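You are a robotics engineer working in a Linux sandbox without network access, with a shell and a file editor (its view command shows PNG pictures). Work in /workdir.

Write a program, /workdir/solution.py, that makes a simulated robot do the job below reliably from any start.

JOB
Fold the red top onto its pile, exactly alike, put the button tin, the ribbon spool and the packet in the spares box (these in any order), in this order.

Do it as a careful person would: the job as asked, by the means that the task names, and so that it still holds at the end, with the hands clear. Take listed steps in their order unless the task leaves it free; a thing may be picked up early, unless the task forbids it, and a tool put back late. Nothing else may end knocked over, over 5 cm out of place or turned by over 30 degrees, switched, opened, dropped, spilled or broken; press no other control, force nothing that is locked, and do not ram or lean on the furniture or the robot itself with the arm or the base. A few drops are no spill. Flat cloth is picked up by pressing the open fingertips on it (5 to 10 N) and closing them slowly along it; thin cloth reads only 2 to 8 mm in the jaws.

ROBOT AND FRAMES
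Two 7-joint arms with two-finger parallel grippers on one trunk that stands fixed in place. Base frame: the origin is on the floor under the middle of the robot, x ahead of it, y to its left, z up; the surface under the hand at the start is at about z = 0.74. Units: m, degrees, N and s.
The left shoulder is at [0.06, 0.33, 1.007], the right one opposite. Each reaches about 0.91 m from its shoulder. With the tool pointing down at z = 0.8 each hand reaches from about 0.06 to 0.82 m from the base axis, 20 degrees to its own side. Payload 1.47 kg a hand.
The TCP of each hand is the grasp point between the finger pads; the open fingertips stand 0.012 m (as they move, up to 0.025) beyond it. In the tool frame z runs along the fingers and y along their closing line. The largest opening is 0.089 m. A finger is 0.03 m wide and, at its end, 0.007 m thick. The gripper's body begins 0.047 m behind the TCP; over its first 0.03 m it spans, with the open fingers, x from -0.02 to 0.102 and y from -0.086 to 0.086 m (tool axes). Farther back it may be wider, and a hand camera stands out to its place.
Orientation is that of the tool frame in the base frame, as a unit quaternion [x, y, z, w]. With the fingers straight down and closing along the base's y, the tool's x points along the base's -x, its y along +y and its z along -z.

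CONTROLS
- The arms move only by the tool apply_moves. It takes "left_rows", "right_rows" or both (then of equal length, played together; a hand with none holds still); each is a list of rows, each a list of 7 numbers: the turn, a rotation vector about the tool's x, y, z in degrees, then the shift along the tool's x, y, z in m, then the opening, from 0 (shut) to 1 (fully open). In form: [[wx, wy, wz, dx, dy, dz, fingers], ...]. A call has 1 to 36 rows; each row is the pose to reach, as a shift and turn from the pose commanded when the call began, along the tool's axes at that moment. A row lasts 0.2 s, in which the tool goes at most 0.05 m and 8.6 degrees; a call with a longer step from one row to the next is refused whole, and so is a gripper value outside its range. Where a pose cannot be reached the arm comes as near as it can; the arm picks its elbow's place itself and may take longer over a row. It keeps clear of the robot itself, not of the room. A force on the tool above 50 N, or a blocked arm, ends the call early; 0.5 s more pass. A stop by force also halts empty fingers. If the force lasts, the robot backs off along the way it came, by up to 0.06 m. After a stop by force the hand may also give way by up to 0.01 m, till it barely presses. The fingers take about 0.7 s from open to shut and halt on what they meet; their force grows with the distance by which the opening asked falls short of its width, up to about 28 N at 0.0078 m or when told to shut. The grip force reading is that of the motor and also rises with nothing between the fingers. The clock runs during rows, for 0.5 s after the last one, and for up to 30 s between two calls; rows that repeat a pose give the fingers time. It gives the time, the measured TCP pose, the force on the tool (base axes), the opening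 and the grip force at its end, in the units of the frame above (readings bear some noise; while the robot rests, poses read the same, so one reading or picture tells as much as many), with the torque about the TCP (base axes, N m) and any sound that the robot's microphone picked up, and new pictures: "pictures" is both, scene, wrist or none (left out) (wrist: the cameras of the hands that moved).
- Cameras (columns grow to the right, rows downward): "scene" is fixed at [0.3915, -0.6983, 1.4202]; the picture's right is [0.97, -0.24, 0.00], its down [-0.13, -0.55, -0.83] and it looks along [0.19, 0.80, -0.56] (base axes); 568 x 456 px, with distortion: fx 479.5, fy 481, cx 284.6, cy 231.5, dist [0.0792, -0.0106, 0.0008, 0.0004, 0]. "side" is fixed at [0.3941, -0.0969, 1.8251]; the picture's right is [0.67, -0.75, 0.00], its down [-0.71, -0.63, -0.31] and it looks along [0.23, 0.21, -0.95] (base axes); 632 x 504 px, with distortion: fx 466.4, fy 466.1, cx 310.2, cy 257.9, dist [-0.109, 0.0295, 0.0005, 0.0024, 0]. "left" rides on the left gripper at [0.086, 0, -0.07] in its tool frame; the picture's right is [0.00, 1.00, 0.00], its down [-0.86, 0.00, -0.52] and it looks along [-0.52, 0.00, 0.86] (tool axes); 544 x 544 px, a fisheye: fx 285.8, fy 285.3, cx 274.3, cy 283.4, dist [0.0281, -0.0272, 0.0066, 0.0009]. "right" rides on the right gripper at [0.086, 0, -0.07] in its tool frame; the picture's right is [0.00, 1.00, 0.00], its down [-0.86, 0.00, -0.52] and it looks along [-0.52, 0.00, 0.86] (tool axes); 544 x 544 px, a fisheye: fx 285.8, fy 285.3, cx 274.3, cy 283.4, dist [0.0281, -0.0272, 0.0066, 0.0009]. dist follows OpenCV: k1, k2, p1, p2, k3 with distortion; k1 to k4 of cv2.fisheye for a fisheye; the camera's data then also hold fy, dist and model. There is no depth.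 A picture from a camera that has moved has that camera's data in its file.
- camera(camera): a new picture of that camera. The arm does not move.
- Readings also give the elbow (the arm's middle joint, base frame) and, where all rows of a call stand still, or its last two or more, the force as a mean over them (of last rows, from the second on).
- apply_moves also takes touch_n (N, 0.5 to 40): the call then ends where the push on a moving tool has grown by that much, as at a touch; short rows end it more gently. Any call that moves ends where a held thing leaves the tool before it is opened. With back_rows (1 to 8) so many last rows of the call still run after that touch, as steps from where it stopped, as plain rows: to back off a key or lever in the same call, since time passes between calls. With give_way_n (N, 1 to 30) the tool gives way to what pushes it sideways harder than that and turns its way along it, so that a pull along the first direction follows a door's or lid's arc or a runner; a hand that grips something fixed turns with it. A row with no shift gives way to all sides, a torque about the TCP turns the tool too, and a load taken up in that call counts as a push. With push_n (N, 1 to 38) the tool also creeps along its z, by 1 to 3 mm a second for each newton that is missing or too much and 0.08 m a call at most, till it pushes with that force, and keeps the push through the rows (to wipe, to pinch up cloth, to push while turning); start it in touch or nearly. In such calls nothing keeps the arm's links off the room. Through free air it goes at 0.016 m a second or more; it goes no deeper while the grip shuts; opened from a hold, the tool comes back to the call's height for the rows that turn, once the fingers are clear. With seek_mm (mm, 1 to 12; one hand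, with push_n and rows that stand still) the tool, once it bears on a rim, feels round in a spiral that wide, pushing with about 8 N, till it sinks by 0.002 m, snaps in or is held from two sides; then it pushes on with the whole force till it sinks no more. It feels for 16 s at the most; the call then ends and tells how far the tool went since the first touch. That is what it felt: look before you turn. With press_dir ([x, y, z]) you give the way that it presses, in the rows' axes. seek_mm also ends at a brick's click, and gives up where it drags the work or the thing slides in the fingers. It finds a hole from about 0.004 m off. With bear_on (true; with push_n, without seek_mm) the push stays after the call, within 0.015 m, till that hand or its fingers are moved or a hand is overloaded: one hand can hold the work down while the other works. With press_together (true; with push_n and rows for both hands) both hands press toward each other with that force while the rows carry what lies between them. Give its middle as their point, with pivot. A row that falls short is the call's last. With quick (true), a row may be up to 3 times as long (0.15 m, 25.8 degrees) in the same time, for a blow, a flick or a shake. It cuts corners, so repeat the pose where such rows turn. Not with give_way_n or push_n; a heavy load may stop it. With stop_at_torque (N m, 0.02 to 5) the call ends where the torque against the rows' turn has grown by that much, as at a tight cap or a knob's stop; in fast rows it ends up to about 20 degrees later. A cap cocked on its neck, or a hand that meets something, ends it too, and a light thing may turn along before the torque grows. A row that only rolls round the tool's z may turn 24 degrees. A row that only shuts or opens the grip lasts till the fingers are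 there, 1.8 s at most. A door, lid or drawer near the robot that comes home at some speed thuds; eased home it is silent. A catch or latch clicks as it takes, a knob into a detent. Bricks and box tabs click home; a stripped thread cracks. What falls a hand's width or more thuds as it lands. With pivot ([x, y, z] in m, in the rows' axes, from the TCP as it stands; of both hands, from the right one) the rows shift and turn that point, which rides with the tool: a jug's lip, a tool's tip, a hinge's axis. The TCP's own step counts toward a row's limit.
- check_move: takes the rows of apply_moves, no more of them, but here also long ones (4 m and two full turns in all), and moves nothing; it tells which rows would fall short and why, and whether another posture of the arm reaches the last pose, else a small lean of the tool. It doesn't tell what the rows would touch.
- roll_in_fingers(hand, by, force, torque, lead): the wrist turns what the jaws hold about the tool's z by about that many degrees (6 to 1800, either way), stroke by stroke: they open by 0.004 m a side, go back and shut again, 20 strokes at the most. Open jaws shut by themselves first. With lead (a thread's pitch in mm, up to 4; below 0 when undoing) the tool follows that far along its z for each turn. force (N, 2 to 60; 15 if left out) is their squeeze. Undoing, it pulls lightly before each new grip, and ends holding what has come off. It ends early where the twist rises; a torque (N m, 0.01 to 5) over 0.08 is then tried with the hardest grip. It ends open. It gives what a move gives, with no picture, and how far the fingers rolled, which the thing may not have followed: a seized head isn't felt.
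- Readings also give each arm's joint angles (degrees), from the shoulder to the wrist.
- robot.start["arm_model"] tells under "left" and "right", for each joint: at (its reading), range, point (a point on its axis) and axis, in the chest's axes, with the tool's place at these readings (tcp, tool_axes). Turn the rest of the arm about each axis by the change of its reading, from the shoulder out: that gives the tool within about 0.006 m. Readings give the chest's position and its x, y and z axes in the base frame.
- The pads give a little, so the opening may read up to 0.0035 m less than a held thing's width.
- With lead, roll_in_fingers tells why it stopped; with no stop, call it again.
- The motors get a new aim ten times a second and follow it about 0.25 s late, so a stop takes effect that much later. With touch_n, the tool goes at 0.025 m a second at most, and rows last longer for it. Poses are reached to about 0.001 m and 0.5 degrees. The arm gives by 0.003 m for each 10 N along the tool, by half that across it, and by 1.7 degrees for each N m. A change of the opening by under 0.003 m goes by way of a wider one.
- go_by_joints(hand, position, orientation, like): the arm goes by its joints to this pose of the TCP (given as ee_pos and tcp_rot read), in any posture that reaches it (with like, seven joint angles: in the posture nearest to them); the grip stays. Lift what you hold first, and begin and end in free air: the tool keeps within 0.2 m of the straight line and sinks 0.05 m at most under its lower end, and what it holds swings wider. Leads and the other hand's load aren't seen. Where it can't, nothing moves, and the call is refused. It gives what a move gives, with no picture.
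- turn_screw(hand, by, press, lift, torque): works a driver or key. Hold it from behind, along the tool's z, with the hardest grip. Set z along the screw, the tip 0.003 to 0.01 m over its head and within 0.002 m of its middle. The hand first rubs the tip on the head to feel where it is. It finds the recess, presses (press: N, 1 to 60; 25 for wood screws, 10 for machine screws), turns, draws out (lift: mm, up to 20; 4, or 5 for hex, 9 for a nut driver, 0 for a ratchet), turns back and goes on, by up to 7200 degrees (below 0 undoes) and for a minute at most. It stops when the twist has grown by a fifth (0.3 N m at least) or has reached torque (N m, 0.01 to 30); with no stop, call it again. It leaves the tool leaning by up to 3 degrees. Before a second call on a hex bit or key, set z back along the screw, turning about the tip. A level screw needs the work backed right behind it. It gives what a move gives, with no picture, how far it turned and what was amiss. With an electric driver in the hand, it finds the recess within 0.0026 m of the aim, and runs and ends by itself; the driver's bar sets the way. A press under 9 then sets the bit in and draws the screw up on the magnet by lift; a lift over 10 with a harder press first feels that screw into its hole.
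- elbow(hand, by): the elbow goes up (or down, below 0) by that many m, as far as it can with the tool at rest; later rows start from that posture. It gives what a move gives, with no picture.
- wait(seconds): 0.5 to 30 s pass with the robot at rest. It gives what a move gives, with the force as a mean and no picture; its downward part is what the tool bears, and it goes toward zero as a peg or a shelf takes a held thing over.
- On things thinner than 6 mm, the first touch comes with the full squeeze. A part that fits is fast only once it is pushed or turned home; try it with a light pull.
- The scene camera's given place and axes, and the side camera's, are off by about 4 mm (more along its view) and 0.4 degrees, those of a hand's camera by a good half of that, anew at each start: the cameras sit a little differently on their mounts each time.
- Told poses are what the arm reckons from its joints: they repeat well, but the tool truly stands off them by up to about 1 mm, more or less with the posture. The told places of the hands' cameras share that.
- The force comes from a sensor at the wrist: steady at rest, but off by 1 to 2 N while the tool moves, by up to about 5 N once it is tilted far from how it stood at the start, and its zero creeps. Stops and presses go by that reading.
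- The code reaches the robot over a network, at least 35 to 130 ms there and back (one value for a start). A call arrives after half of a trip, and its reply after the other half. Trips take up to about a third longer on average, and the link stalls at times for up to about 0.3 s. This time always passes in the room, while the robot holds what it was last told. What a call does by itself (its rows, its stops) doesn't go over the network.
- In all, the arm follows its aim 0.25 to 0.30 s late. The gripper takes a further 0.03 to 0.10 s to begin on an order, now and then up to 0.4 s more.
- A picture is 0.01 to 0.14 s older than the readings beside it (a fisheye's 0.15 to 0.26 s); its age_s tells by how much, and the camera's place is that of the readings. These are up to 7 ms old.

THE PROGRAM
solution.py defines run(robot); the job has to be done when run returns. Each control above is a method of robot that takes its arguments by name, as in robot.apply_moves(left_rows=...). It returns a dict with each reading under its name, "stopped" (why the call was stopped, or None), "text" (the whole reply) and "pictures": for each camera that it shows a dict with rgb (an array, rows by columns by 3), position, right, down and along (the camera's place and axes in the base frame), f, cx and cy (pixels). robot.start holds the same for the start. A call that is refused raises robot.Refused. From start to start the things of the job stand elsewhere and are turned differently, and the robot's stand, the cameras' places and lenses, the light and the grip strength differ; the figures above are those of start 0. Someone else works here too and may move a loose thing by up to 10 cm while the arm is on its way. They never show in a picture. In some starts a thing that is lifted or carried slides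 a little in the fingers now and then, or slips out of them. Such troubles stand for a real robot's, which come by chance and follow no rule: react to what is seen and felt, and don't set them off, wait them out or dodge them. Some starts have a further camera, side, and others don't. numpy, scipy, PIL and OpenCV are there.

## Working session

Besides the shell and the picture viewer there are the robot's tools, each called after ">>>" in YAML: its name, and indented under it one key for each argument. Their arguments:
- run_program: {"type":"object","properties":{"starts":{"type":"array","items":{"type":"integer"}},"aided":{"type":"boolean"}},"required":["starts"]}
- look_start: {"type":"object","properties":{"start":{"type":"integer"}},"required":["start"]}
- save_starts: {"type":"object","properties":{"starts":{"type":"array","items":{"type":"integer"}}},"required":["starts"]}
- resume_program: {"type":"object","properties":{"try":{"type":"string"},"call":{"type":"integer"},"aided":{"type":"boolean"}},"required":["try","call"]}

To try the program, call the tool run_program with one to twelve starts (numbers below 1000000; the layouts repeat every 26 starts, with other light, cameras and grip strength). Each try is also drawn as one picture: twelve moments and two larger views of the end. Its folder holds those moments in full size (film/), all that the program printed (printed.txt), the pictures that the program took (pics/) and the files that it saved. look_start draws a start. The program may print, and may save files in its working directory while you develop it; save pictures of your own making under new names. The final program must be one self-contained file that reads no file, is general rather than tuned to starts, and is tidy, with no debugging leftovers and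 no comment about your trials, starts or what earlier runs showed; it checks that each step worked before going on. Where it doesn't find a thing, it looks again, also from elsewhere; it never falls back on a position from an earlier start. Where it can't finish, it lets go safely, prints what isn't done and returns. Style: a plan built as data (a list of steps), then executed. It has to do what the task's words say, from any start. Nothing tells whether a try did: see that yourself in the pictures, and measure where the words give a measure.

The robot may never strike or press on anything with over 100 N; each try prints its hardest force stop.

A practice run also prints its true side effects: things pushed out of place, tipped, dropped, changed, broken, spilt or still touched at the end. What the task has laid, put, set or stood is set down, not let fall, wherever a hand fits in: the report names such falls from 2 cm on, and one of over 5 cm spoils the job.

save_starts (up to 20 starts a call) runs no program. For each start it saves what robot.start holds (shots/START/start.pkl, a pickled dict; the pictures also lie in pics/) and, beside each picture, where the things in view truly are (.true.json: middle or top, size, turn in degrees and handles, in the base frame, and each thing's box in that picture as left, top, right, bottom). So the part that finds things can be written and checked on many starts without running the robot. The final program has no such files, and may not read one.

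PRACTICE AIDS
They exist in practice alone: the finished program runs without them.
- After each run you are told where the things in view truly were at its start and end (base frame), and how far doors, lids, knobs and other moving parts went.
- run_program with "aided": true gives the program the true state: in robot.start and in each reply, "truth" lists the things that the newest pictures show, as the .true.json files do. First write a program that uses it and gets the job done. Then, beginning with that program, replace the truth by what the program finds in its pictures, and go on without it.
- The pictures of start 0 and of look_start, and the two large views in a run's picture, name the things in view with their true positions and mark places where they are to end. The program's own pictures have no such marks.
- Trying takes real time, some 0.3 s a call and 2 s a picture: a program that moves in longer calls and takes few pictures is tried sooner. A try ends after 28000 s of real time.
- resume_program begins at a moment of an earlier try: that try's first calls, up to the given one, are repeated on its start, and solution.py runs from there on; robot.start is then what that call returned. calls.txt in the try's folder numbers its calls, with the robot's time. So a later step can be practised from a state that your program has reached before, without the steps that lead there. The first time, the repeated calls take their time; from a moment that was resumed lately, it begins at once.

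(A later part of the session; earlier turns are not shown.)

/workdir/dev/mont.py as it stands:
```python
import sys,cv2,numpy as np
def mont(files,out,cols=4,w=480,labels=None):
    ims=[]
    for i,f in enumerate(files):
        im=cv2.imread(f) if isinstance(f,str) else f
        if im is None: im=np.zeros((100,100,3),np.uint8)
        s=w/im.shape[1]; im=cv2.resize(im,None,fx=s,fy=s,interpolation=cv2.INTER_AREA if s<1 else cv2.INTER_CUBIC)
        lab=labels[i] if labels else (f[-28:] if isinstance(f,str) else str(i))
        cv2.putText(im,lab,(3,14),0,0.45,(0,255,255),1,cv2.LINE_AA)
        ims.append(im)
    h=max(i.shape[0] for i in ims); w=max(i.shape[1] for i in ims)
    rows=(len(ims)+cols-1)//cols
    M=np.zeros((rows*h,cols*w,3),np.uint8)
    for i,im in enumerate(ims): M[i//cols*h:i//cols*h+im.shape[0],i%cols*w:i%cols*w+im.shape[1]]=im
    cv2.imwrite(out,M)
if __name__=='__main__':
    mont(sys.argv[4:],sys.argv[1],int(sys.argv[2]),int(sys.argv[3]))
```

>>> run_program:
  starts: [1,34,37,7,22,13,3,24,38,35,42,20]
  aided: true

```text
start 1: the program ran to its end; ended at 277 s after 140 calls; force stops 0; side effects: none; picture: runs/029_start1/film.png
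truly, at the start (base frame, m): red top middle [0.404, 0.18, 0.772], its own corners (two of the hem, then the upper outer ends) [[0.387, 0.103, 0.741], [0.398, 0.175, 0.741], [0.512, 0.201, 0.741], [0.315, 0.148, 0.741]], the middle of its top edge [0.448, 0.255, 0.745], 21% lying open; button tin middle [0.625, -0.229, 0.759], turned -22.0 degrees; spares box top [0.612, -0.341, 0.753], turned -89.0 degrees; ribbon spool middle [0.624, -0.037, 0.752], turned 122.0 degrees; packet middle [0.543, -0.081, 0.755], turned 97.0 degrees; folded red top middle [0.348, -0.272, 0.801], turned -91.0 degrees; folded red top middle [0.355, -0.267, 0.78], turned -90.0 degrees; folded red top middle [0.348, -0.275, 0.759], turned -92.0 degrees; order board middle [0.348, -0.271, 0.744], turned -91.0 degrees; spares board middle [0.611, -0.261, 0.744], turned -89.0 degrees; spares box middle [0.612, -0.341, 0.766], turned -89.0 degrees
truly, at the end (base frame, m): red top middle [0.337, -0.272, 0.825], its own corners (two of the hem, then the upper outer ends) [[0.436, -0.251, 0.821], [0.451, -0.297, 0.823], [0.341, -0.244, 0.83], [0.383, -0.316, 0.823]], the middle of its top edge [0.446, -0.271, 0.822], 26% lying open; button tin middle [0.625, -0.229, 0.759], turned -22.0 degrees; spares box top [0.612, -0.341, 0.753], turned -89.0 degrees; ribbon spool middle [0.764, -0.184, 0.752], turned 123.0 degrees; packet middle [0.601, -0.163, 0.759], turned 96.0 degrees; folded red top middle [0.348, -0.272, 0.801], turned -91.0 degrees; folded red top middle [0.355, -0.267, 0.78], turned -90.0 degrees; folded red top middle [0.348, -0.275, 0.759], turned -92.0 degrees; order board middle [0.348, -0.271, 0.744], turned -91.0 degrees; spares box middle [0.612, -0.341, 0.766], turned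 -89.0 degrees; spares board middle [0.611, -0.261, 0.744], turned -89.0 degrees
All done.

start 34: the program ran to its end; ended at 327 s after 163 calls; force stops 0; side effects: none; picture: runs/029_start34/film.png
truly, at the start (base frame, m): red top middle [0.408, 0.176, 0.772], its own corners (two of the hem, then the upper outer ends) [[0.421, 0.098, 0.741], [0.405, 0.169, 0.741], [0.501, 0.236, 0.741], [0.338, 0.113, 0.741]], the middle of its top edge [0.422, 0.262, 0.745], 20% lying open; button tin middle [0.746, -0.072, 0.75], turned 136.0 degrees; spares box top [0.61, -0.24, 0.753], turned -90.0 degrees; ribbon spool middle [0.602, 0.018, 0.757], turned -97.0 degrees; packet middle [0.739, 0.139, 0.75], turned -41.0 degrees; folded red top middle [0.36, -0.203, 0.801], turned -89.0 degrees
truly, at the end (base frame, m): red top middle [0.346, -0.198, 0.828], its own corners (two of the hem, then the upper outer ends) [[0.394, -0.195, 0.833], [0.425, -0.211, 0.815], [0.37, -0.162, 0.848], [0.397, -0.24, 0.832]], the middle of its top edge [0.468, -0.194, 0.813], 26% lying open; button tin middle [0.641, -0.084, 0.759], turned 137.0 degrees; spares box top [0.611, -0.229, 0.753], turned -91.0 degrees; ribbon spool middle [0.769, -0.167, 0.752], turned -87.0 degrees; packet middle [0.579, -0.11, 0.759], turned -42.0 degrees; folded red top middle [0.36, -0.203, 0.801], turned -89.0 degrees; folded red top middle [0.368, -0.197, 0.78], turned -88.0 degrees; folded red top middle [0.36, -0.205, 0.759], turned -91.0 degrees; order board middle [0.36, -0.202, 0.744], turned -89.0 degrees; spares box middle [0.611, -0.229, 0.766], turned -91.0 degrees; spares board middle [0.611, -0.149, 0.744], turned -91.0 degrees
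make room for folding: the fingers didn't get the ribbon spool
All done.

start 37: the program ran to its end; ended at 284 s after 139 calls; force stops 0; side effects: none; picture: runs/029_start37/film.png
truly, at the start (base frame, m): red top middle [0.49, 0.163, 0.772], its own corners (two of the hem, then the upper outer ends) [[0.486, 0.084, 0.741], [0.486, 0.157, 0.741], [0.594, 0.201, 0.741], [0.407, 0.117, 0.741]], the middle of its top edge [0.522, 0.244, 0.745], 20% lying open; button tin middle [0.698, -0.075, 0.757], turned -163.0 degrees; spares box top [0.74, -0.318, 0.753], turned -84.0 degrees; ribbon spool middle [0.752, -0.17, 0.761], turned 153.0 degrees; packet middle [0.625, -0.097, 0.757], turned 168.0 degrees
truly, at the end (base frame, m): red top middle [0.451, -0.304, 0.824], its own corners (two of the hem, then the upper outer ends) [[0.523, -0.274, 0.834], [0.573, -0.334, 0.817], [0.453, -0.268, 0.832], [0.476, -0.338, 0.829]], the middle of its top edge [0.557, -0.298, 0.817], 27% lying open; button tin middle [0.701, -0.073, 0.757], turned -162.0 degrees; spares box top [0.741, -0.317, 0.753], turned -85.0 degrees; ribbon spool middle [0.754, -0.169, 0.761], turned 153.0 degrees; packet middle [0.475, -0.104, 0.75], turned 168.0 degrees; folded red top middle [0.468, -0.304, 0.801], turned -89.0 degrees; folded red top middle [0.476, -0.298, 0.78], turned -88.0 degrees; folded red top middle [0.468, -0.306, 0.759], turned -90.0 degrees; order board middle [0.467, -0.304, 0.744], turned -89.0 degrees; spares box middle [0.741, -0.317, 0.766], turned -85.0 degrees; spares board middle [0.734, -0.238, 0.744], turned -85.0 degrees
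All done.

start 7: the program ran to its end; ended at 267 s after 130 calls; force stops 0; side effects: none; picture: runs/029_start7/film.png
truly, at the start (base frame, m): red top middle [0.421, 0.094, 0.772], its own corners (two of the hem, then the upper outer ends) [[0.414, 0.015, 0.741], [0.417, 0.088, 0.741], [0.526, 0.128, 0.741], [0.337, 0.052, 0.741]], the middle of its top edge [0.456, 0.174, 0.745], 20% lying open; button tin middle [0.76, -0.208, 0.75], turned 102.0 degrees; spares box top [0.618, -0.347, 0.753], turned -89.0 degrees; ribbon spool middle [0.594, -0.159, 0.761], turned 117.0 degrees; packet middle [0.764, 0.033, 0.75], turned -21.0 degrees; folded red top middle [0.356, -0.349, 0.801], turned -95.0 degrees; folded red top middle [0.362, -0.347, 0.78], turned -94.0 degrees; folded red top middle [0.356, -0.355, 0.759], turned -96.0 degrees
truly, at the end (base frame, m): red top middle [0.343, -0.342, 0.826], its own corners (two of the hem, then the upper outer ends) [[0.421, -0.334, 0.818], [0.431, -0.375, 0.817], [0.352, -0.322, 0.837], [0.362, -0.403, 0.829]], the middle of its top edge [0.457, -0.348, 0.813], 26% lying open; button tin middle [0.76, -0.208, 0.75], turned 102.0 degrees; spares box top [0.618, -0.347, 0.753], turned -89.0 degrees; ribbon spool middle [0.594, -0.159, 0.761], turned 117.0 degrees; packet middle [0.468, -0.136, 0.75], turned -18.0 degrees; folded red top middle [0.356, -0.349, 0.801], turned -95.0 degrees; folded red top middle [0.362, -0.347, 0.78], turned -94.0 degrees; folded red top middle [0.356, -0.355, 0.759], turned -96.0 degrees; order board middle [0.356, -0.348, 0.744], turned -95.0 degrees; spares box middle [0.618, -0.347, 0.766], turned -89.0 degrees; spares board middle [0.617, -0.267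, 0.744], turned -89.0 degrees
All done.

start 22: the program ran to its end; ended at 306 s after 147 calls; force stops 0; side effects: none; picture: runs/029_start22/film.png
truly, at the start (base frame, m): red top middle [0.387, 0.24, 0.772], its own corners (two of the hem, then the upper outer ends) [[0.373, 0.162, 0.741], [0.381, 0.234, 0.741], [0.494, 0.265, 0.741], [0.299, 0.204, 0.741]], the middle of its top edge [0.428, 0.316, 0.745], 20% lying open; button tin middle [0.592, 0.121, 0.75], turned 98.0 degrees; spares box top [0.609, -0.255, 0.753], turned -90.0 degrees; ribbon spool middle [0.739, -0.068, 0.752], turned 170.0 degrees; packet middle [0.5, -0.038, 0.755], turned -174.0 degrees; folded red top middle [0.353, -0.245, 0.801], turned -92.0 degrees; folded red top middle [0.359, -0.241, 0.78], turned -91.0 degrees; folded red top middle [0.353, -0.249, 0.759], turned -93.0 degrees
truly, at the end (base frame, m): red top middle [0.319, -0.244, 0.827], its own corners (two of the hem, then the upper outer ends) [[0.34, -0.259, 0.817], [0.416, -0.254, 0.824], [0.337, -0.217, 0.844], [0.371, -0.28, 0.825]], the middle of its top edge [0.442, -0.244, 0.813], 27% lying open; button tin middle [0.763, -0.176, 0.75], turned 100.0 degrees; spares box top [0.609, -0.255, 0.753], turned -90.0 degrees; ribbon spool middle [0.766, -0.256, 0.752], turned 170.0 degrees; packet middle [0.6, -0.112, 0.759], turned -174.0 degrees; folded red top middle [0.353, -0.245, 0.801], turned -92.0 degrees; folded red top middle [0.359, -0.241, 0.78], turned -91.0 degrees; folded red top middle [0.353, -0.249, 0.759], turned -93.0 degrees; order board middle [0.353, -0.244, 0.744], turned -92.0 degrees; spares box middle [0.609, -0.255, 0.766], turned -90.0 degrees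; spares board middle [0.61, -0.175, 0.744], turned -90.0 degrees
All done.

start 13: the program ran to its end; ended at 269 s after 130 calls; force stops 0; side effects: none; picture: runs/029_start13/film.png
truly, at the start (base frame, m): red top middle [0.489, 0.168, 0.772], its own corners (two of the hem, then the upper outer ends) [[0.481, 0.089, 0.741], [0.485, 0.161, 0.741], [0.595, 0.199, 0.741], [0.404, 0.126, 0.741]], the middle of its top edge [0.526, 0.246, 0.745], 20% lying open; button tin middle [0.629, -0.088, 0.759], turned -74.0 degrees; spares box top [0.611, -0.303, 0.753], turned -90.0 degrees; ribbon spool middle [0.756, -0.143, 0.752], turned -111.0 degrees; packet middle [0.698, 0.013, 0.75], turned -134.0 degrees; folded red top middle [0.349, -0.29, 0.801], turned -87.0 degrees; folded red top middle [0.357, -0.282, 0.78], turned -85.0 degrees; folded red top middle [0.352, -0.29, 0.759], turned -88.0 degrees
truly, at the end (base frame, m): red top middle [0.339, -0.298, 0.826], its own corners (two of the hem, then the upper outer ends) [[0.402, -0.265, 0.816], [0.434, -0.318, 0.815], [0.349, -0.266, 0.843], [0.368, -0.333, 0.831]], the middle of its top edge [0.457, -0.3, 0.813], 27% lying open; button tin middle [0.629, -0.088, 0.759], turned -74.0 degrees; spares box top [0.611, -0.303, 0.753], turned -90.0 degrees; ribbon spool middle [0.756, -0.143, 0.752], turned -111.0 degrees; packet middle [0.629, -0.172, 0.759], turned -132.0 degrees; folded red top middle [0.349, -0.29, 0.801], turned -87.0 degrees; folded red top middle [0.356, -0.282, 0.78], turned -85.0 degrees; folded red top middle [0.352, -0.29, 0.759], turned -88.0 degrees; order board middle [0.349, -0.289, 0.744], turned -87.0 degrees; spares box middle [0.611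, -0.303, 0.766], turned -90.0 degrees; spares board middle [0.611, -0.223, 0.744], turned -90.0 degrees
All done.

start 3: the program ran to its end; ended at 257 s after 132 calls; force stops 0; side effects: none; picture: runs/029_start3/film.png
truly, at the start (base frame, m): red top middle [0.403, 0.052, 0.772], its own corners (two of the hem, then the upper outer ends) [[0.409, -0.027, 0.741], [0.399, 0.045, 0.741], [0.5, 0.103, 0.741], [0.327, -0.005, 0.741]], the middle of its top edge [0.423, 0.136, 0.745], 21% lying open; button tin middle [0.667, -0.219, 0.759], turned -37.0 degrees; spares box top [0.61, -0.34, 0.753], turned -90.0 degrees; ribbon spool middle [0.515, -0.117, 0.758], turned 86.0 degrees; packet middle [0.58, -0.212, 0.759], turned -164.0 degrees; folded red top middle [0.368, -0.356, 0.801], turned -90.0 degrees; folded red top middle [0.375, -0.351, 0.78], turned -89.0 degrees; folded red top middle [0.368, -0.359, 0.759], turned -92.0 degrees; order board middle [0.368, -0.356, 0.744], turned -90.0 degrees; spares box middle [0.61, -0.34, 0.766], turned -90.0 degrees
truly, at the end (base frame, m): red top middle [0.353, -0.352, 0.826], its own corners (two of the hem, then the upper outer ends) [[0.43, -0.323, 0.815], [0.451, -0.377, 0.82], [0.342, -0.316, 0.836], [0.392, -0.388, 0.829]], the middle of its top edge [0.466, -0.356, 0.813], 25% lying open; button tin middle [0.667, -0.219, 0.759], turned -37.0 degrees; spares box top [0.61, -0.34, 0.753], turned -90.0 degrees; ribbon spool middle [0.774, -0.179, 0.752], turned 89.0 degrees; packet middle [0.58, -0.212, 0.759], turned -164.0 degrees; folded red top middle [0.368, -0.356, 0.801], turned -90.0 degrees; folded red top middle [0.375, -0.351, 0.78], turned -89.0 degrees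; folded red top middle [0.368, -0.359, 0.759], turned -92.0 degrees; order board middle [0.368, -0.356, 0.744], turned -90.0 degrees; spares box middle [0.61, -0.34, 0.766], turned -90.0 degrees; spares board middle [0.61, -0.26, 0.744], turned -90.0 degrees
All done.

start 24: the program ran to its end; ended at 294 s after 148 calls; force stops 0; side effects: none; picture: runs/029_start24/film.png
truly, at the start (base frame, m): red top middle [0.377, 0.241, 0.772], its own corners (two of the hem, then the upper outer ends) [[0.348, 0.167, 0.741], [0.371, 0.236, 0.741], [0.487, 0.244, 0.741], [0.284, 0.223, 0.741]], the middle of its top edge [0.432, 0.307, 0.745], 20% lying open; button tin middle [0.742, -0.161, 0.75], turned 94.0 degrees; spares box top [0.61, -0.24, 0.753], turned -90.0 degrees; ribbon spool middle [0.632, -0.018, 0.761], turned 4.0 degrees; packet middle [0.526, -0.009, 0.759], turned 35.0 degrees
truly, at the end (base frame, m): red top middle [0.343, -0.227, 0.825], its own corners (two of the hem, then the upper outer ends) [[0.441, -0.198, 0.819], [0.447, -0.251, 0.817], [0.349, -0.205, 0.838], [0.381, -0.256, 0.826]], the middle of its top edge [0.452, -0.214, 0.814], 26% lying open; button tin middle [0.742, -0.161, 0.75], turned 94.0 degrees; spares box top [0.612, -0.227, 0.753], turned -91.0 degrees; ribbon spool middle [0.773, -0.251, 0.752], turned 3.0 degrees; packet middle [0.611, -0.094, 0.759], turned 35.0 degrees; folded red top middle [0.357, -0.23, 0.801], turned -93.0 degrees; folded red top middle [0.363, -0.226, 0.78], turned -92.0 degrees; folded red top middle [0.357, -0.234, 0.759], turned -94.0 degrees; order board middle [0.357, -0.229, 0.744], turned -93.0 degrees; spares box middle [0.612, -0.227, 0.766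], turned -91.0 degrees; spares board middle [0.613, -0.147, 0.744], turned -91.0 degrees
fold the top in half: the fingers caught too little cloth
All done.

start 38: the program ran to its end; ended at 291 s after 139 calls; force stops 0; side effects: none; picture: runs/029_start38/film.png
truly, at the start (base frame, m): red top middle [0.397, -0.05, 0.772], its own corners (two of the hem, then the upper outer ends) [[0.397, -0.13, 0.741], [0.393, -0.057, 0.741], [0.498, -0.007, 0.741], [0.317, -0.101, 0.741]], the middle of its top edge [0.424, 0.032, 0.745], 20% lying open; button tin middle [0.62, -0.125, 0.75], turned 67.0 degrees; spares box top [0.615, -0.456, 0.753], turned -98.0 degrees; ribbon spool middle [0.713, -0.136, 0.752], turned 157.0 degrees; packet middle [0.663, -0.331, 0.759], turned -99.0 degrees; folded red top middle [0.354, -0.428, 0.801], turned -91.0 degrees; folded red top middle [0.361, -0.423, 0.78], turned -90.0 degrees; folded red top middle [0.354, -0.431, 0.759], turned -92.0 degrees; order board middle [0.354, -0.427, 0.744], turned -91.0 degrees
truly, at the end (base frame, m): red top middle [0.34, -0.429, 0.825], its own corners (two of the hem, then the upper outer ends) [[0.429, -0.389, 0.84], [0.437, -0.448, 0.836], [0.352, -0.41, 0.831], [0.366, -0.468, 0.829]], the middle of its top edge [0.451, -0.424, 0.826], 27% lying open; button tin middle [0.496, -0.223, 0.75], turned 67.0 degrees; spares box top [0.615, -0.456, 0.753], turned -98.0 degrees; ribbon spool middle [0.713, -0.136, 0.752], turned 157.0 degrees; packet middle [0.663, -0.331, 0.759], turned -99.0 degrees; folded red top middle [0.354, -0.428, 0.801], turned -91.0 degrees; folded red top middle [0.361, -0.423, 0.78], turned -90.0 degrees; folded red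 top middle [0.354, -0.431, 0.759], turned -92.0 degrees; order board middle [0.353, -0.427, 0.744], turned -91.0 degrees; spares board middle [0.626, -0.376, 0.744], turned -98.0 degrees; spares box middle [0.615, -0.456, 0.766], turned -98.0 degrees
All done.

start 35: the program ran to its end; ended at 277 s after 144 calls; force stops 0; side effects: none; picture: runs/029_start35/film.png
truly, at the start (base frame, m): red top middle [0.469, 0.046, 0.772], its own corners (two of the hem, then the upper outer ends) [[0.484, -0.032, 0.741], [0.467, 0.038, 0.741], [0.561, 0.107, 0.741], [0.4, -0.019, 0.741]], the middle of its top edge [0.481, 0.132, 0.745], 21% lying open; button tin middle [0.619, 0.054, 0.75], turned -93.0 degrees; spares box top [0.639, -0.295, 0.753], turned -167.0 degrees; ribbon spool middle [0.703, -0.157, 0.759], turned -31.0 degrees; packet middle [0.529, -0.103, 0.759], turned 20.0 degrees; folded red top middle [0.348, -0.36, 0.801], turned -87.0 degrees; folded red top middle [0.355, -0.352, 0.78], turned -86.0 degrees; folded red top middle [0.351, -0.36, 0.759], turned -88.0 degrees; order board middle [0.348, -0.359, 0.744], turned -87.0 degrees
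truly, at the end (base frame, m): red top middle [0.331, -0.361, 0.824], its own corners (two of the hem, then the upper outer ends) [[0.423, -0.342, 0.815], [0.441, -0.372, 0.819], [0.351, -0.329, 0.835], [0.369, -0.407, 0.823]], the middle of its top edge [0.442, -0.352, 0.819], 25% lying open; button tin middle [0.778, -0.218, 0.75], turned -95.0 degrees; spares box top [0.639, -0.295, 0.753], turned -167.0 degrees; ribbon spool middle [0.703, -0.157, 0.759], turned -31.0 degrees; packet middle [0.604, -0.162, 0.759], turned 18.0 degrees; folded red top middle [0.348, -0.36, 0.801], turned -87.0 degrees; folded red top middle [0.355, -0.352, 0.78], turned -86.0 degrees; folded red top middle [0.351, -0.36, 0.759], turned -88.0 degrees; order board middle [0.348, -0.359, 0.744], turned -87.0 degrees; spares board middle [0.61, -0.26, 0.744], turned -90.0 degrees; spares box middle [0.639, -0.295, 0.766], turned -167.0 degrees
All done.

start 42: the program ran to its end; ended at 258 s after 132 calls; force stops 0; side effects: none; picture: runs/029_start42/film.png
truly, at the start (base frame, m): red top middle [0.378, 0.106, 0.772], its own corners (two of the hem, then the upper outer ends) [[0.37, 0.027, 0.741], [0.374, 0.099, 0.741], [0.483, 0.138, 0.741], [0.294, 0.064, 0.741]], the middle of its top edge [0.414, 0.185, 0.745], 20% lying open; button tin middle [0.753, -0.137, 0.75], turned -1.0 degrees; spares box top [0.662, -0.321, 0.753], turned -96.0 degrees; ribbon spool middle [0.662, -0.126, 0.761], turned 105.0 degrees; packet middle [0.659, 0.021, 0.75], turned -104.0 degrees
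truly, at the end (base frame, m): red top middle [0.338, -0.245, 0.825], its own corners (two of the hem, then the upper outer ends) [[0.432, -0.238, 0.814], [0.45, -0.286, 0.818], [0.349, -0.208, 0.833], [0.372, -0.286, 0.828]], the middle of its top edge [0.443, -0.259, 0.818], 25% lying open; button tin middle [0.753, -0.137, 0.75], turned -1.0 degrees; spares box top [0.662, -0.321, 0.753], turned -96.0 degrees; ribbon spool middle [0.662, -0.126, 0.761], turned 105.0 degrees; packet middle [0.594, -0.182, 0.759], turned -102.0 degrees; folded red top middle [0.357, -0.248, 0.801], turned -94.0 degrees; folded red top middle [0.362, -0.246, 0.78], turned -93.0 degrees; folded red top middle [0.356, -0.254, 0.759], turned -96.0 degrees; order board middle [0.356, -0.247, 0.744], turned -94.0 degrees; spares board middle [0.607, -0.271, 0.744], turned -89.0 degrees; spares box middle [0.662, -0.321, 0.766], turned -96.0 degrees
All done.

start 20: the program ran to its end; ended at 216 s after 120 calls; force stops 0; side effects: none; picture: runs/029_start20/film.png
truly, at the start (base frame, m): red top middle [0.452, 0.167, 0.772], its own corners (two of the hem, then the upper outer ends) [[0.452, 0.087, 0.741], [0.448, 0.16, 0.741], [0.553, 0.21, 0.741], [0.372, 0.116, 0.741]], the middle of its top edge [0.479, 0.249, 0.745], 20% lying open; button tin middle [0.702, -0.037, 0.758], turned -130.0 degrees; spares box top [0.632, -0.281, 0.753], turned -93.0 degrees; ribbon spool middle [0.649, -0.165, 0.761], turned -120.0 degrees; packet middle [0.576, -0.018, 0.756], turned 119.0 degrees; folded red top middle [0.361, -0.304, 0.801], turned -90.0 degrees; folded red top middle [0.369, -0.298, 0.78], turned -89.0 degrees; folded red top middle [0.361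, -0.307, 0.759], turned -92.0 degrees; order board middle [0.361, -0.303, 0.744], turned -90.0 degrees; spares board middle [0.636, -0.201, 0.744], turned -93.0 degrees
truly, at the end (base frame, m): red top middle [0.448, 0.232, 0.744], its own corners (two of the hem, then the upper outer ends) [[0.295, 0.45, 0.743], [0.19, 0.15, 0.749], [0.464, -0.025, 0.745], [0.602, 0.414, 0.748]], the middle of its top edge [0.611, 0.176, 0.742], 92% lying open; button tin middle [0.792, -0.226, 0.75], turned -128.0 degrees; spares box top [0.634, -0.279, 0.753], turned -94.0 degrees; ribbon spool middle [0.655, -0.164, 0.761], turned -122.0 degrees; packet middle [0.644, -0.088, 0.759], turned 119.0 degrees; folded red top middle [0.361, -0.304, 0.801], turned -90.0 degrees; folded red top middle [0.369, -0.298, 0.78], turned -89.0 degrees; folded red top middle [0.361, -0.307, 0.759], turned -92.0 degrees; order board middle [0.361, -0.303, 0.744], turned -90.0 degrees; spares box middle [0.634, -0.279, 0.766], turned -94.0 degrees; spares board middle [0.64, -0.199, 0.744], turned -94.0 degrees
Not done: spread the top out; turn it face down; draw it near; smooth it; fold in the right side; bring in the right corner; slide the top to the middle; fold in the left side; bring in the left corner; fold the top in half; lay it on its pile
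```

```bash
cd /workdir/dev && W=300 python show.py 029 -2,-1,E && grep -E "spread|taut" ../runs/029_start20/log.txt | cut -c1-220
```

```text
[taut] 89/433 l:[0.49,0.462,1.14] y43 l[0,0] Fz-0 w3.6 j-56 r:[0.35,-0.001,1.14] y203 l[0,0] Fz-0 w3.3 j22 0.242 1.0 5.1 scene
[spread] 104/553 [0.613, 0.18] 164.51 0.375 0.157
TROUBLE check failed: spread the top out
[taut] 128/776 l:[0.488,0.457,1.14] y163 l[0,0] Fz-0 w3.6 j-3 r:[0.352,0.004,1.14] y163 l[0,0] Fz0 w3.3 j11 0.236 1.0 4.4 scene
[spread] 138/900 [0.618, 0.175] 163.708 0.392 0.158
TROUBLE check failed: spread the top out
[taut] 162/1080 l:[0.488,0.457,1.14] y163 l[0,0] Fz-0 w3.9 j-1 r:[0.352,0.004,1.14] y163 l[0,0] Fz-0 w3.3 j13 0.236 0.5 5.1 scene
[spread] 172/1179 [0.63, 0.172] 162.271 0.402 0.159
TROUBLE check failed: spread the top out
[taut] 196/1440 l:[0.486,0.451,1.14] y163 l[0,0] Fz-0 w3.9 j-1 r:[0.354,0.01,1.14] y163 l[0,0] Fz-0 w3.3 j11 0.23 0.7 3.5 scene
[spread] 207/1628 [0.627, 0.176] 162.19 0.403 0.158
TROUBLE check failed: spread the top out
PRINT Not done: spread the top out; turn it face down; draw it near; smooth it; fold in the right side; bring in the right corner; slide the top to the middle; fold in the left side; bring in the left corner; fold the to
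```

View /workdir/dev/a.png

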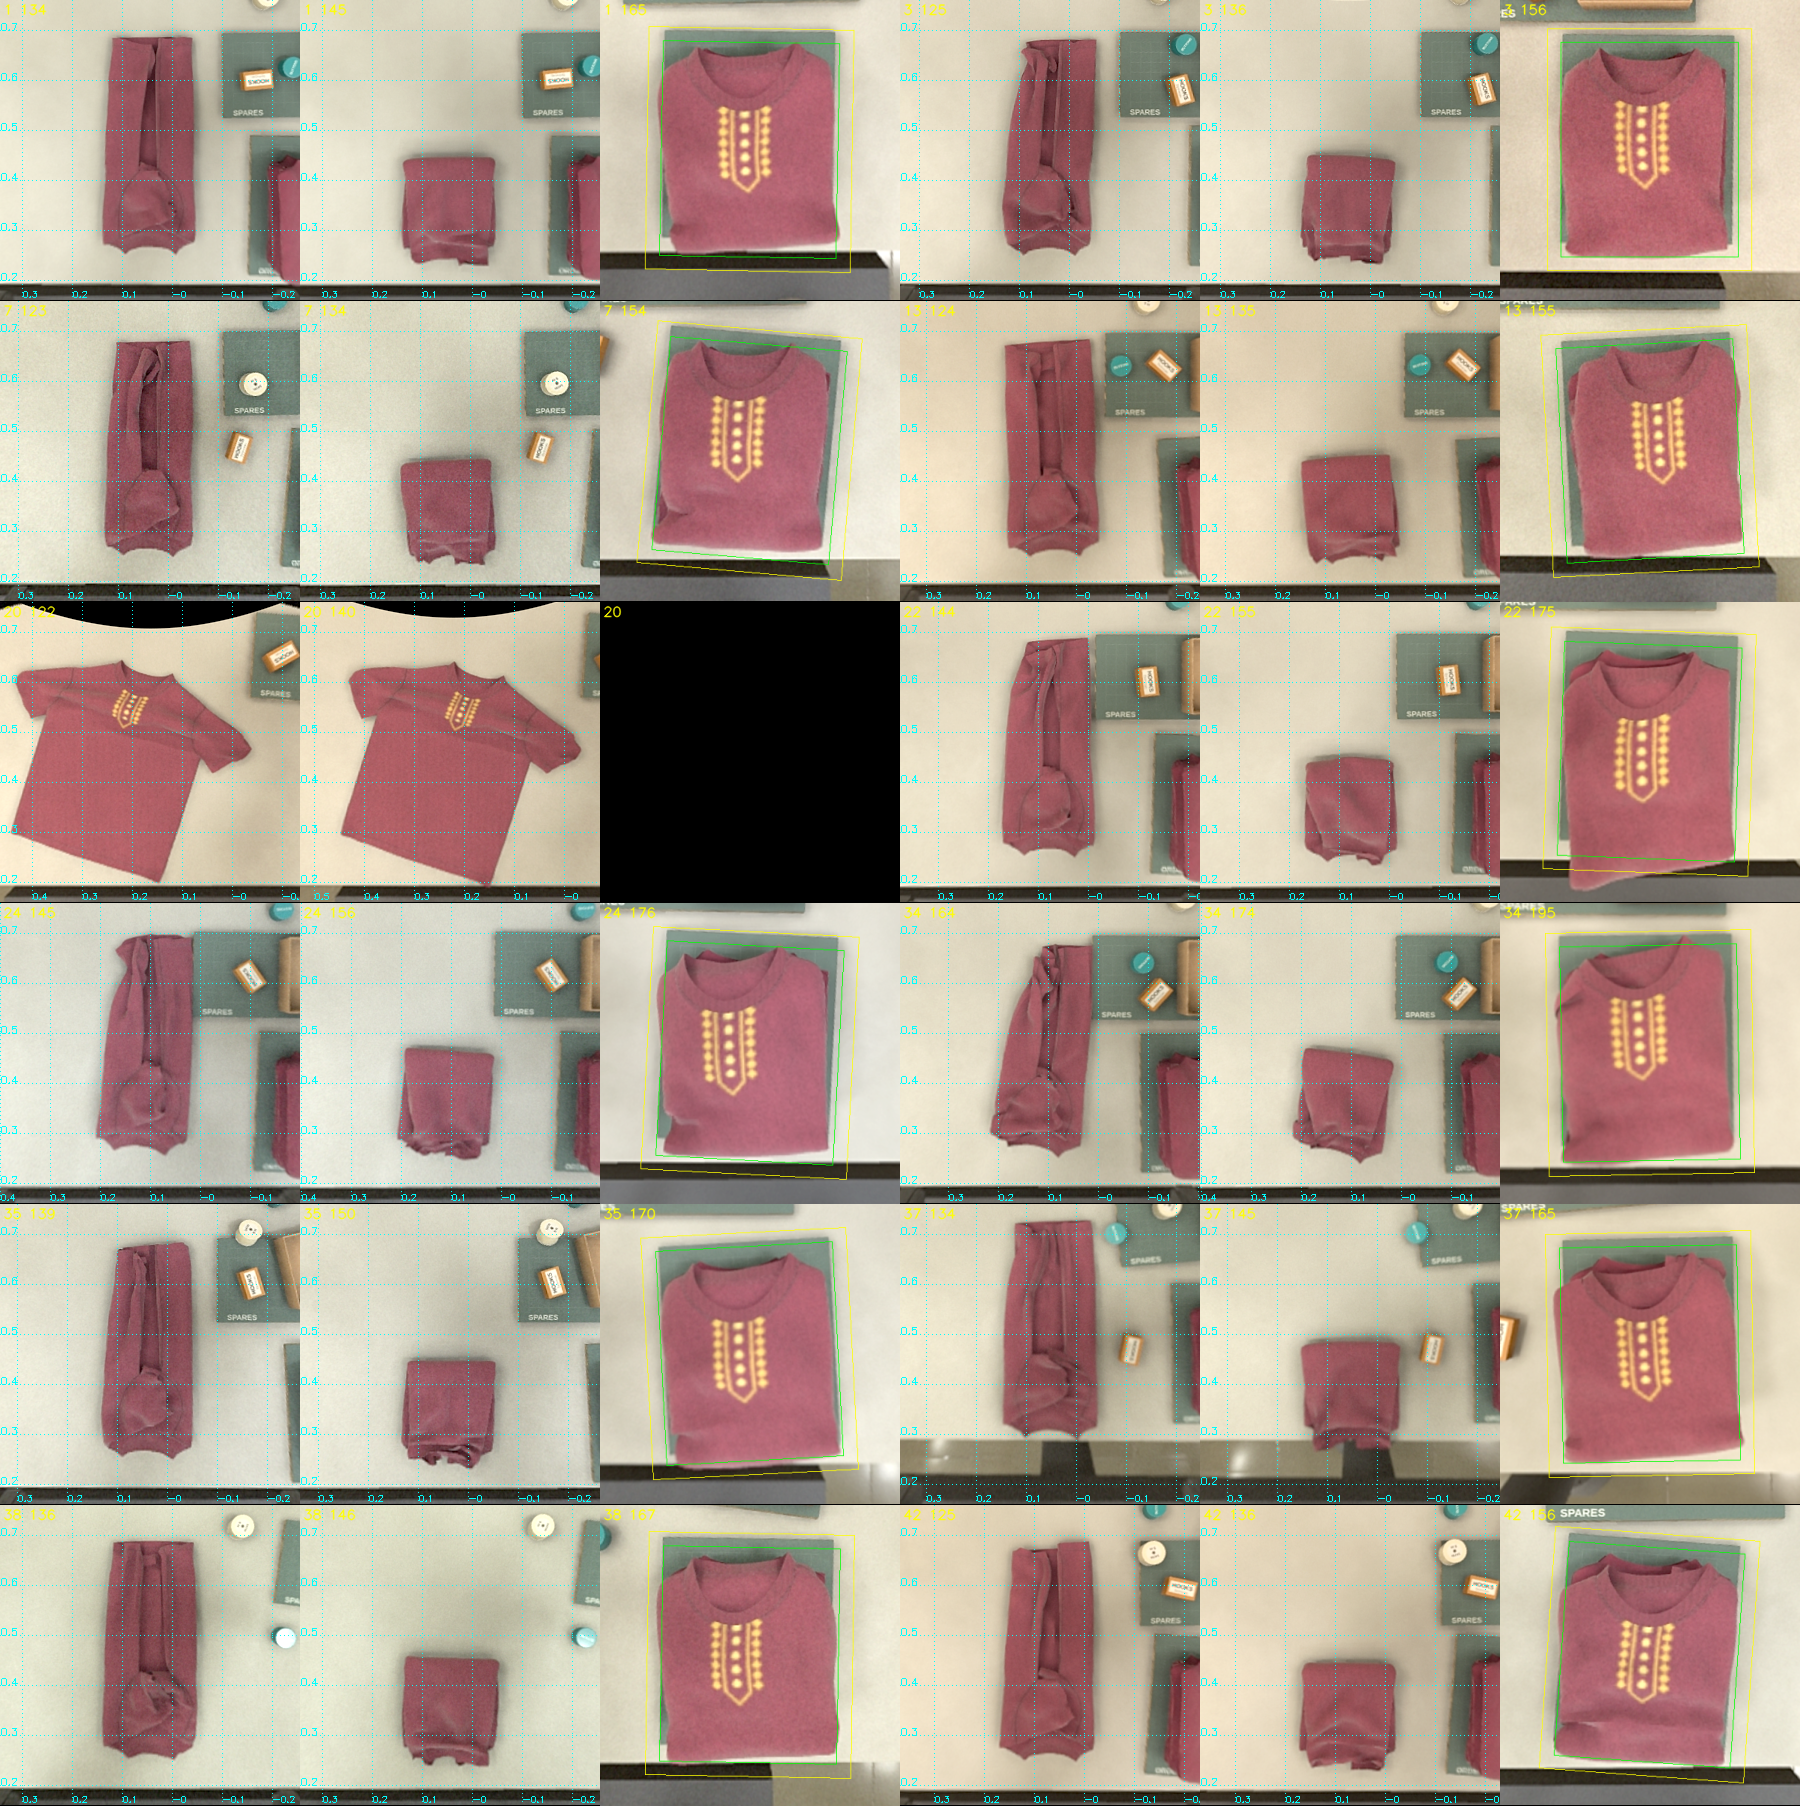

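```bash
cd /workdir/dev && W=300 python show.py 029 -3,-2 && for s in 1 13 38 37 3 7 35 42 22 24 34; do echo $s $(grep -A30 "^\[middle" ../runs/029_start$s/log.txt | grep -m1 "^\[shut" | sed 's/.* r:/r:/') $(grep -A30 "^\[middle" ../runs/029_start$s/log.txt | grep -m1 "^\[release" | sed 's/.* r:/r:/') $(grep -A30 "^\[middle" ../runs/029_start$s/log.txt | grep -c TEXT) $(grep "^\[side" ../runs/029_start$s/log.txt | tail -1 | sed 's/.*\[\[/[[/') $(grep "^\[packet" ../runs/029_start$s/log.txt | cut -d' ' -f3-); done; ls ../runs/029_start20/pics | grep png | tr '\n' ' '
```

```text
1 r:[0.65,0.176,0.75] y180 l[30,0] Fz6 w3.2 j9 r:[0.649,0.062,0.758] y180 l[2,1] Fz-0 w3.2 j24 0 [[0.089, 0.086, 0.086, 0.085, 0.08], [0.089, 0.086, 0.086, 0.081, 0.078]] 0.186 0.206 0.881 0.17
13 r:[0.63,0.175,0.748] y182 l[24,1] Fz5 w2.3 j12 r:[0.632,0.083,0.758] y181 l[2,1] Fz0 w2.1 j23 0 [[0.088, 0.085, 0.085, 0.086, 0.083], [0.089, 0.083, 0.085, 0.087, 0.085]] 0.194 0.205 3.222 0.172
38 r:[0.65,0.174,0.752] y181 l[30,1] Fz7 w3.1 j5 r:[0.652,0.088,0.758] y181 l[5,3] Fz3 w3.1 j20 0 [[0.09, 0.091, 0.09, 0.089, 0.084], [0.091, 0.089, 0.09, 0.085, 0.078]] 0.196 0.208 0.524 0.18
37 r:[0.691,0.18,0.749] y201 l[28,11] Fz6 w3.2 j10 r:[0.683,0.094,0.758] y181 l[10,7] Fz2 w3.2 j17 0 [[0.09, 0.091, 0.089, 0.088, 0.084], [0.092, 0.089, 0.089, 0.082, 0.066]] 0.187 0.211 0.386 0.188
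3 r:[0.645,0.162,0.75] y180 l[26,0] Fz6 w4.0 j10 r:[0.643,0.075,0.758] y180 l[2,1] Fz2 w4.0 j23 0 [[0.087, 0.08, 0.083, 0.085, 0.084], [0.082, 0.084, 0.081, 0.071, 0.055]] 0.192 0.206 0.423 0.168
7 r:[0.644,0.172,0.749] y181 l[28,0] Fz5 w3.1 j9 r:[0.643,0.077,0.758] y181 l[3,2] Fz1 w3.1 j23 0 [[0.084, 0.082, 0.084, 0.086, 0.084], [0.086, 0.082, 0.082, 0.074, 0.066]] 0.186 0.202 2.43 0.172
35 r:[0.63,0.168,0.749] y181 l[22,0] Fz6 w3.2 j12 r:[0.631,0.081,0.758] y181 l[2,1] Fz2 w3.6 j22 0 [[0.089, 0.087, 0.084, 0.079, 0.074], [0.087, 0.086, 0.086, 0.078, 0.072]] 0.186 0.208 -0.208 0.168
42 r:[0.641,0.195,0.75] y190 l[28,5] Fz7 w4.1 j9 r:[0.635,0.094,0.758] y180 l[3,2] Fz1 w3.6 j21 0 [[0.09, 0.086, 0.086, 0.084, 0.08], [0.091, 0.087, 0.086, 0.081, 0.077]] 0.187 0.206 1.556 0.178
22 r:[0.663,0.218,0.75] y211 l[26,15] Fz5 w3.6 j10 r:[0.653,0.103,0.758] y181 l[6,5] Fz-0 w3.6 j13 0 [[0.089, 0.087, 0.082, 0.083, 0.081], [0.089, 0.087, 0.082, 0.075, 0.055]] 0.188 0.207 0.169 0.168
24 r:[0.664,0.236,0.75] y220 l[23,20] Fz7 w4.4 j13 r:[0.659,0.147,0.758] y180 l[13,10] Fz2 w4.4 j8 0 [[0.086, 0.085, 0.084, 0.078, 0.074], [0.089, 0.086, 0.085, 0.077, 0.073]] 0.199 0.206 -0.502 0.167
34 r:[0.655,0.238,0.752] y219 l[24,19] Fz6 w4.8 j12 r:[0.638,0.148,0.758] y179 l[9,8] Fz2 w4.8 j9 0 [[0.087, 0.083, 0.082, 0.078, 0.068], [0.088, 0.084, 0.08, 0.065, 0.045]] 0.196 0.207 0.121 0.174
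000_left.png 000_right.png 000_scene.png 000_side.png 005_right.png 007_right.png 010_right.png 012_left.png 014_right.png 018_right.png 031_right.png 044_right.png 047_left.png 061_scene.png 070_left.png 072_right.png 075_left.png 088_scene.png 094_left.png 096_right.png 099_left.png 112_scene.png 118_left.png 120_right.png 122_left.png 134_scene.png 140_left.png 142_right.png 
```

View /workdir/dev/a.png

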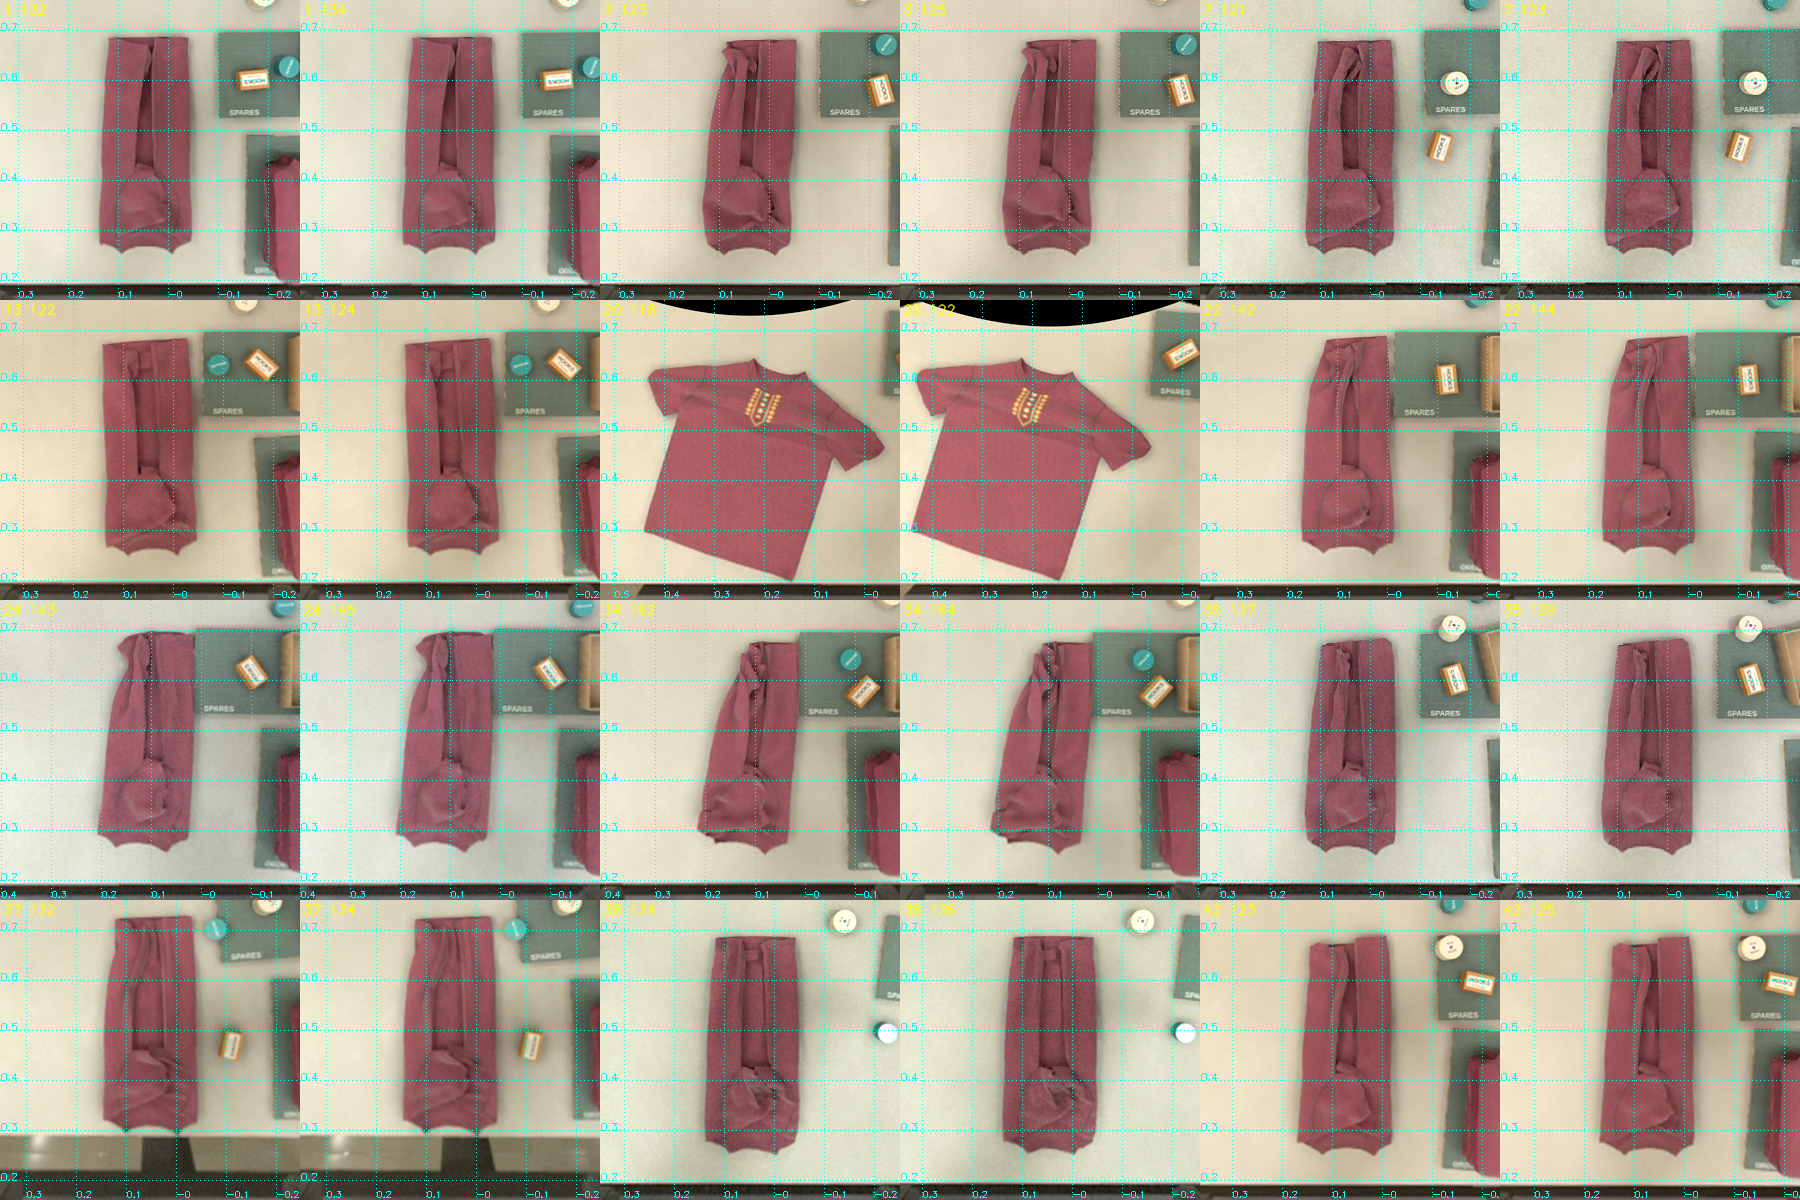

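```bash
cd /workdir/dev && R=../runs/029_start20/pics; python mont.py b.png 3 560 $R/061_scene.png $R/070_left.png $R/088_scene.png $(ls ../runs/029_start13/pics/*_scene.png | sed -n 2p) $R/094_left.png $R/047_left.png
```

```text
(no output)
```

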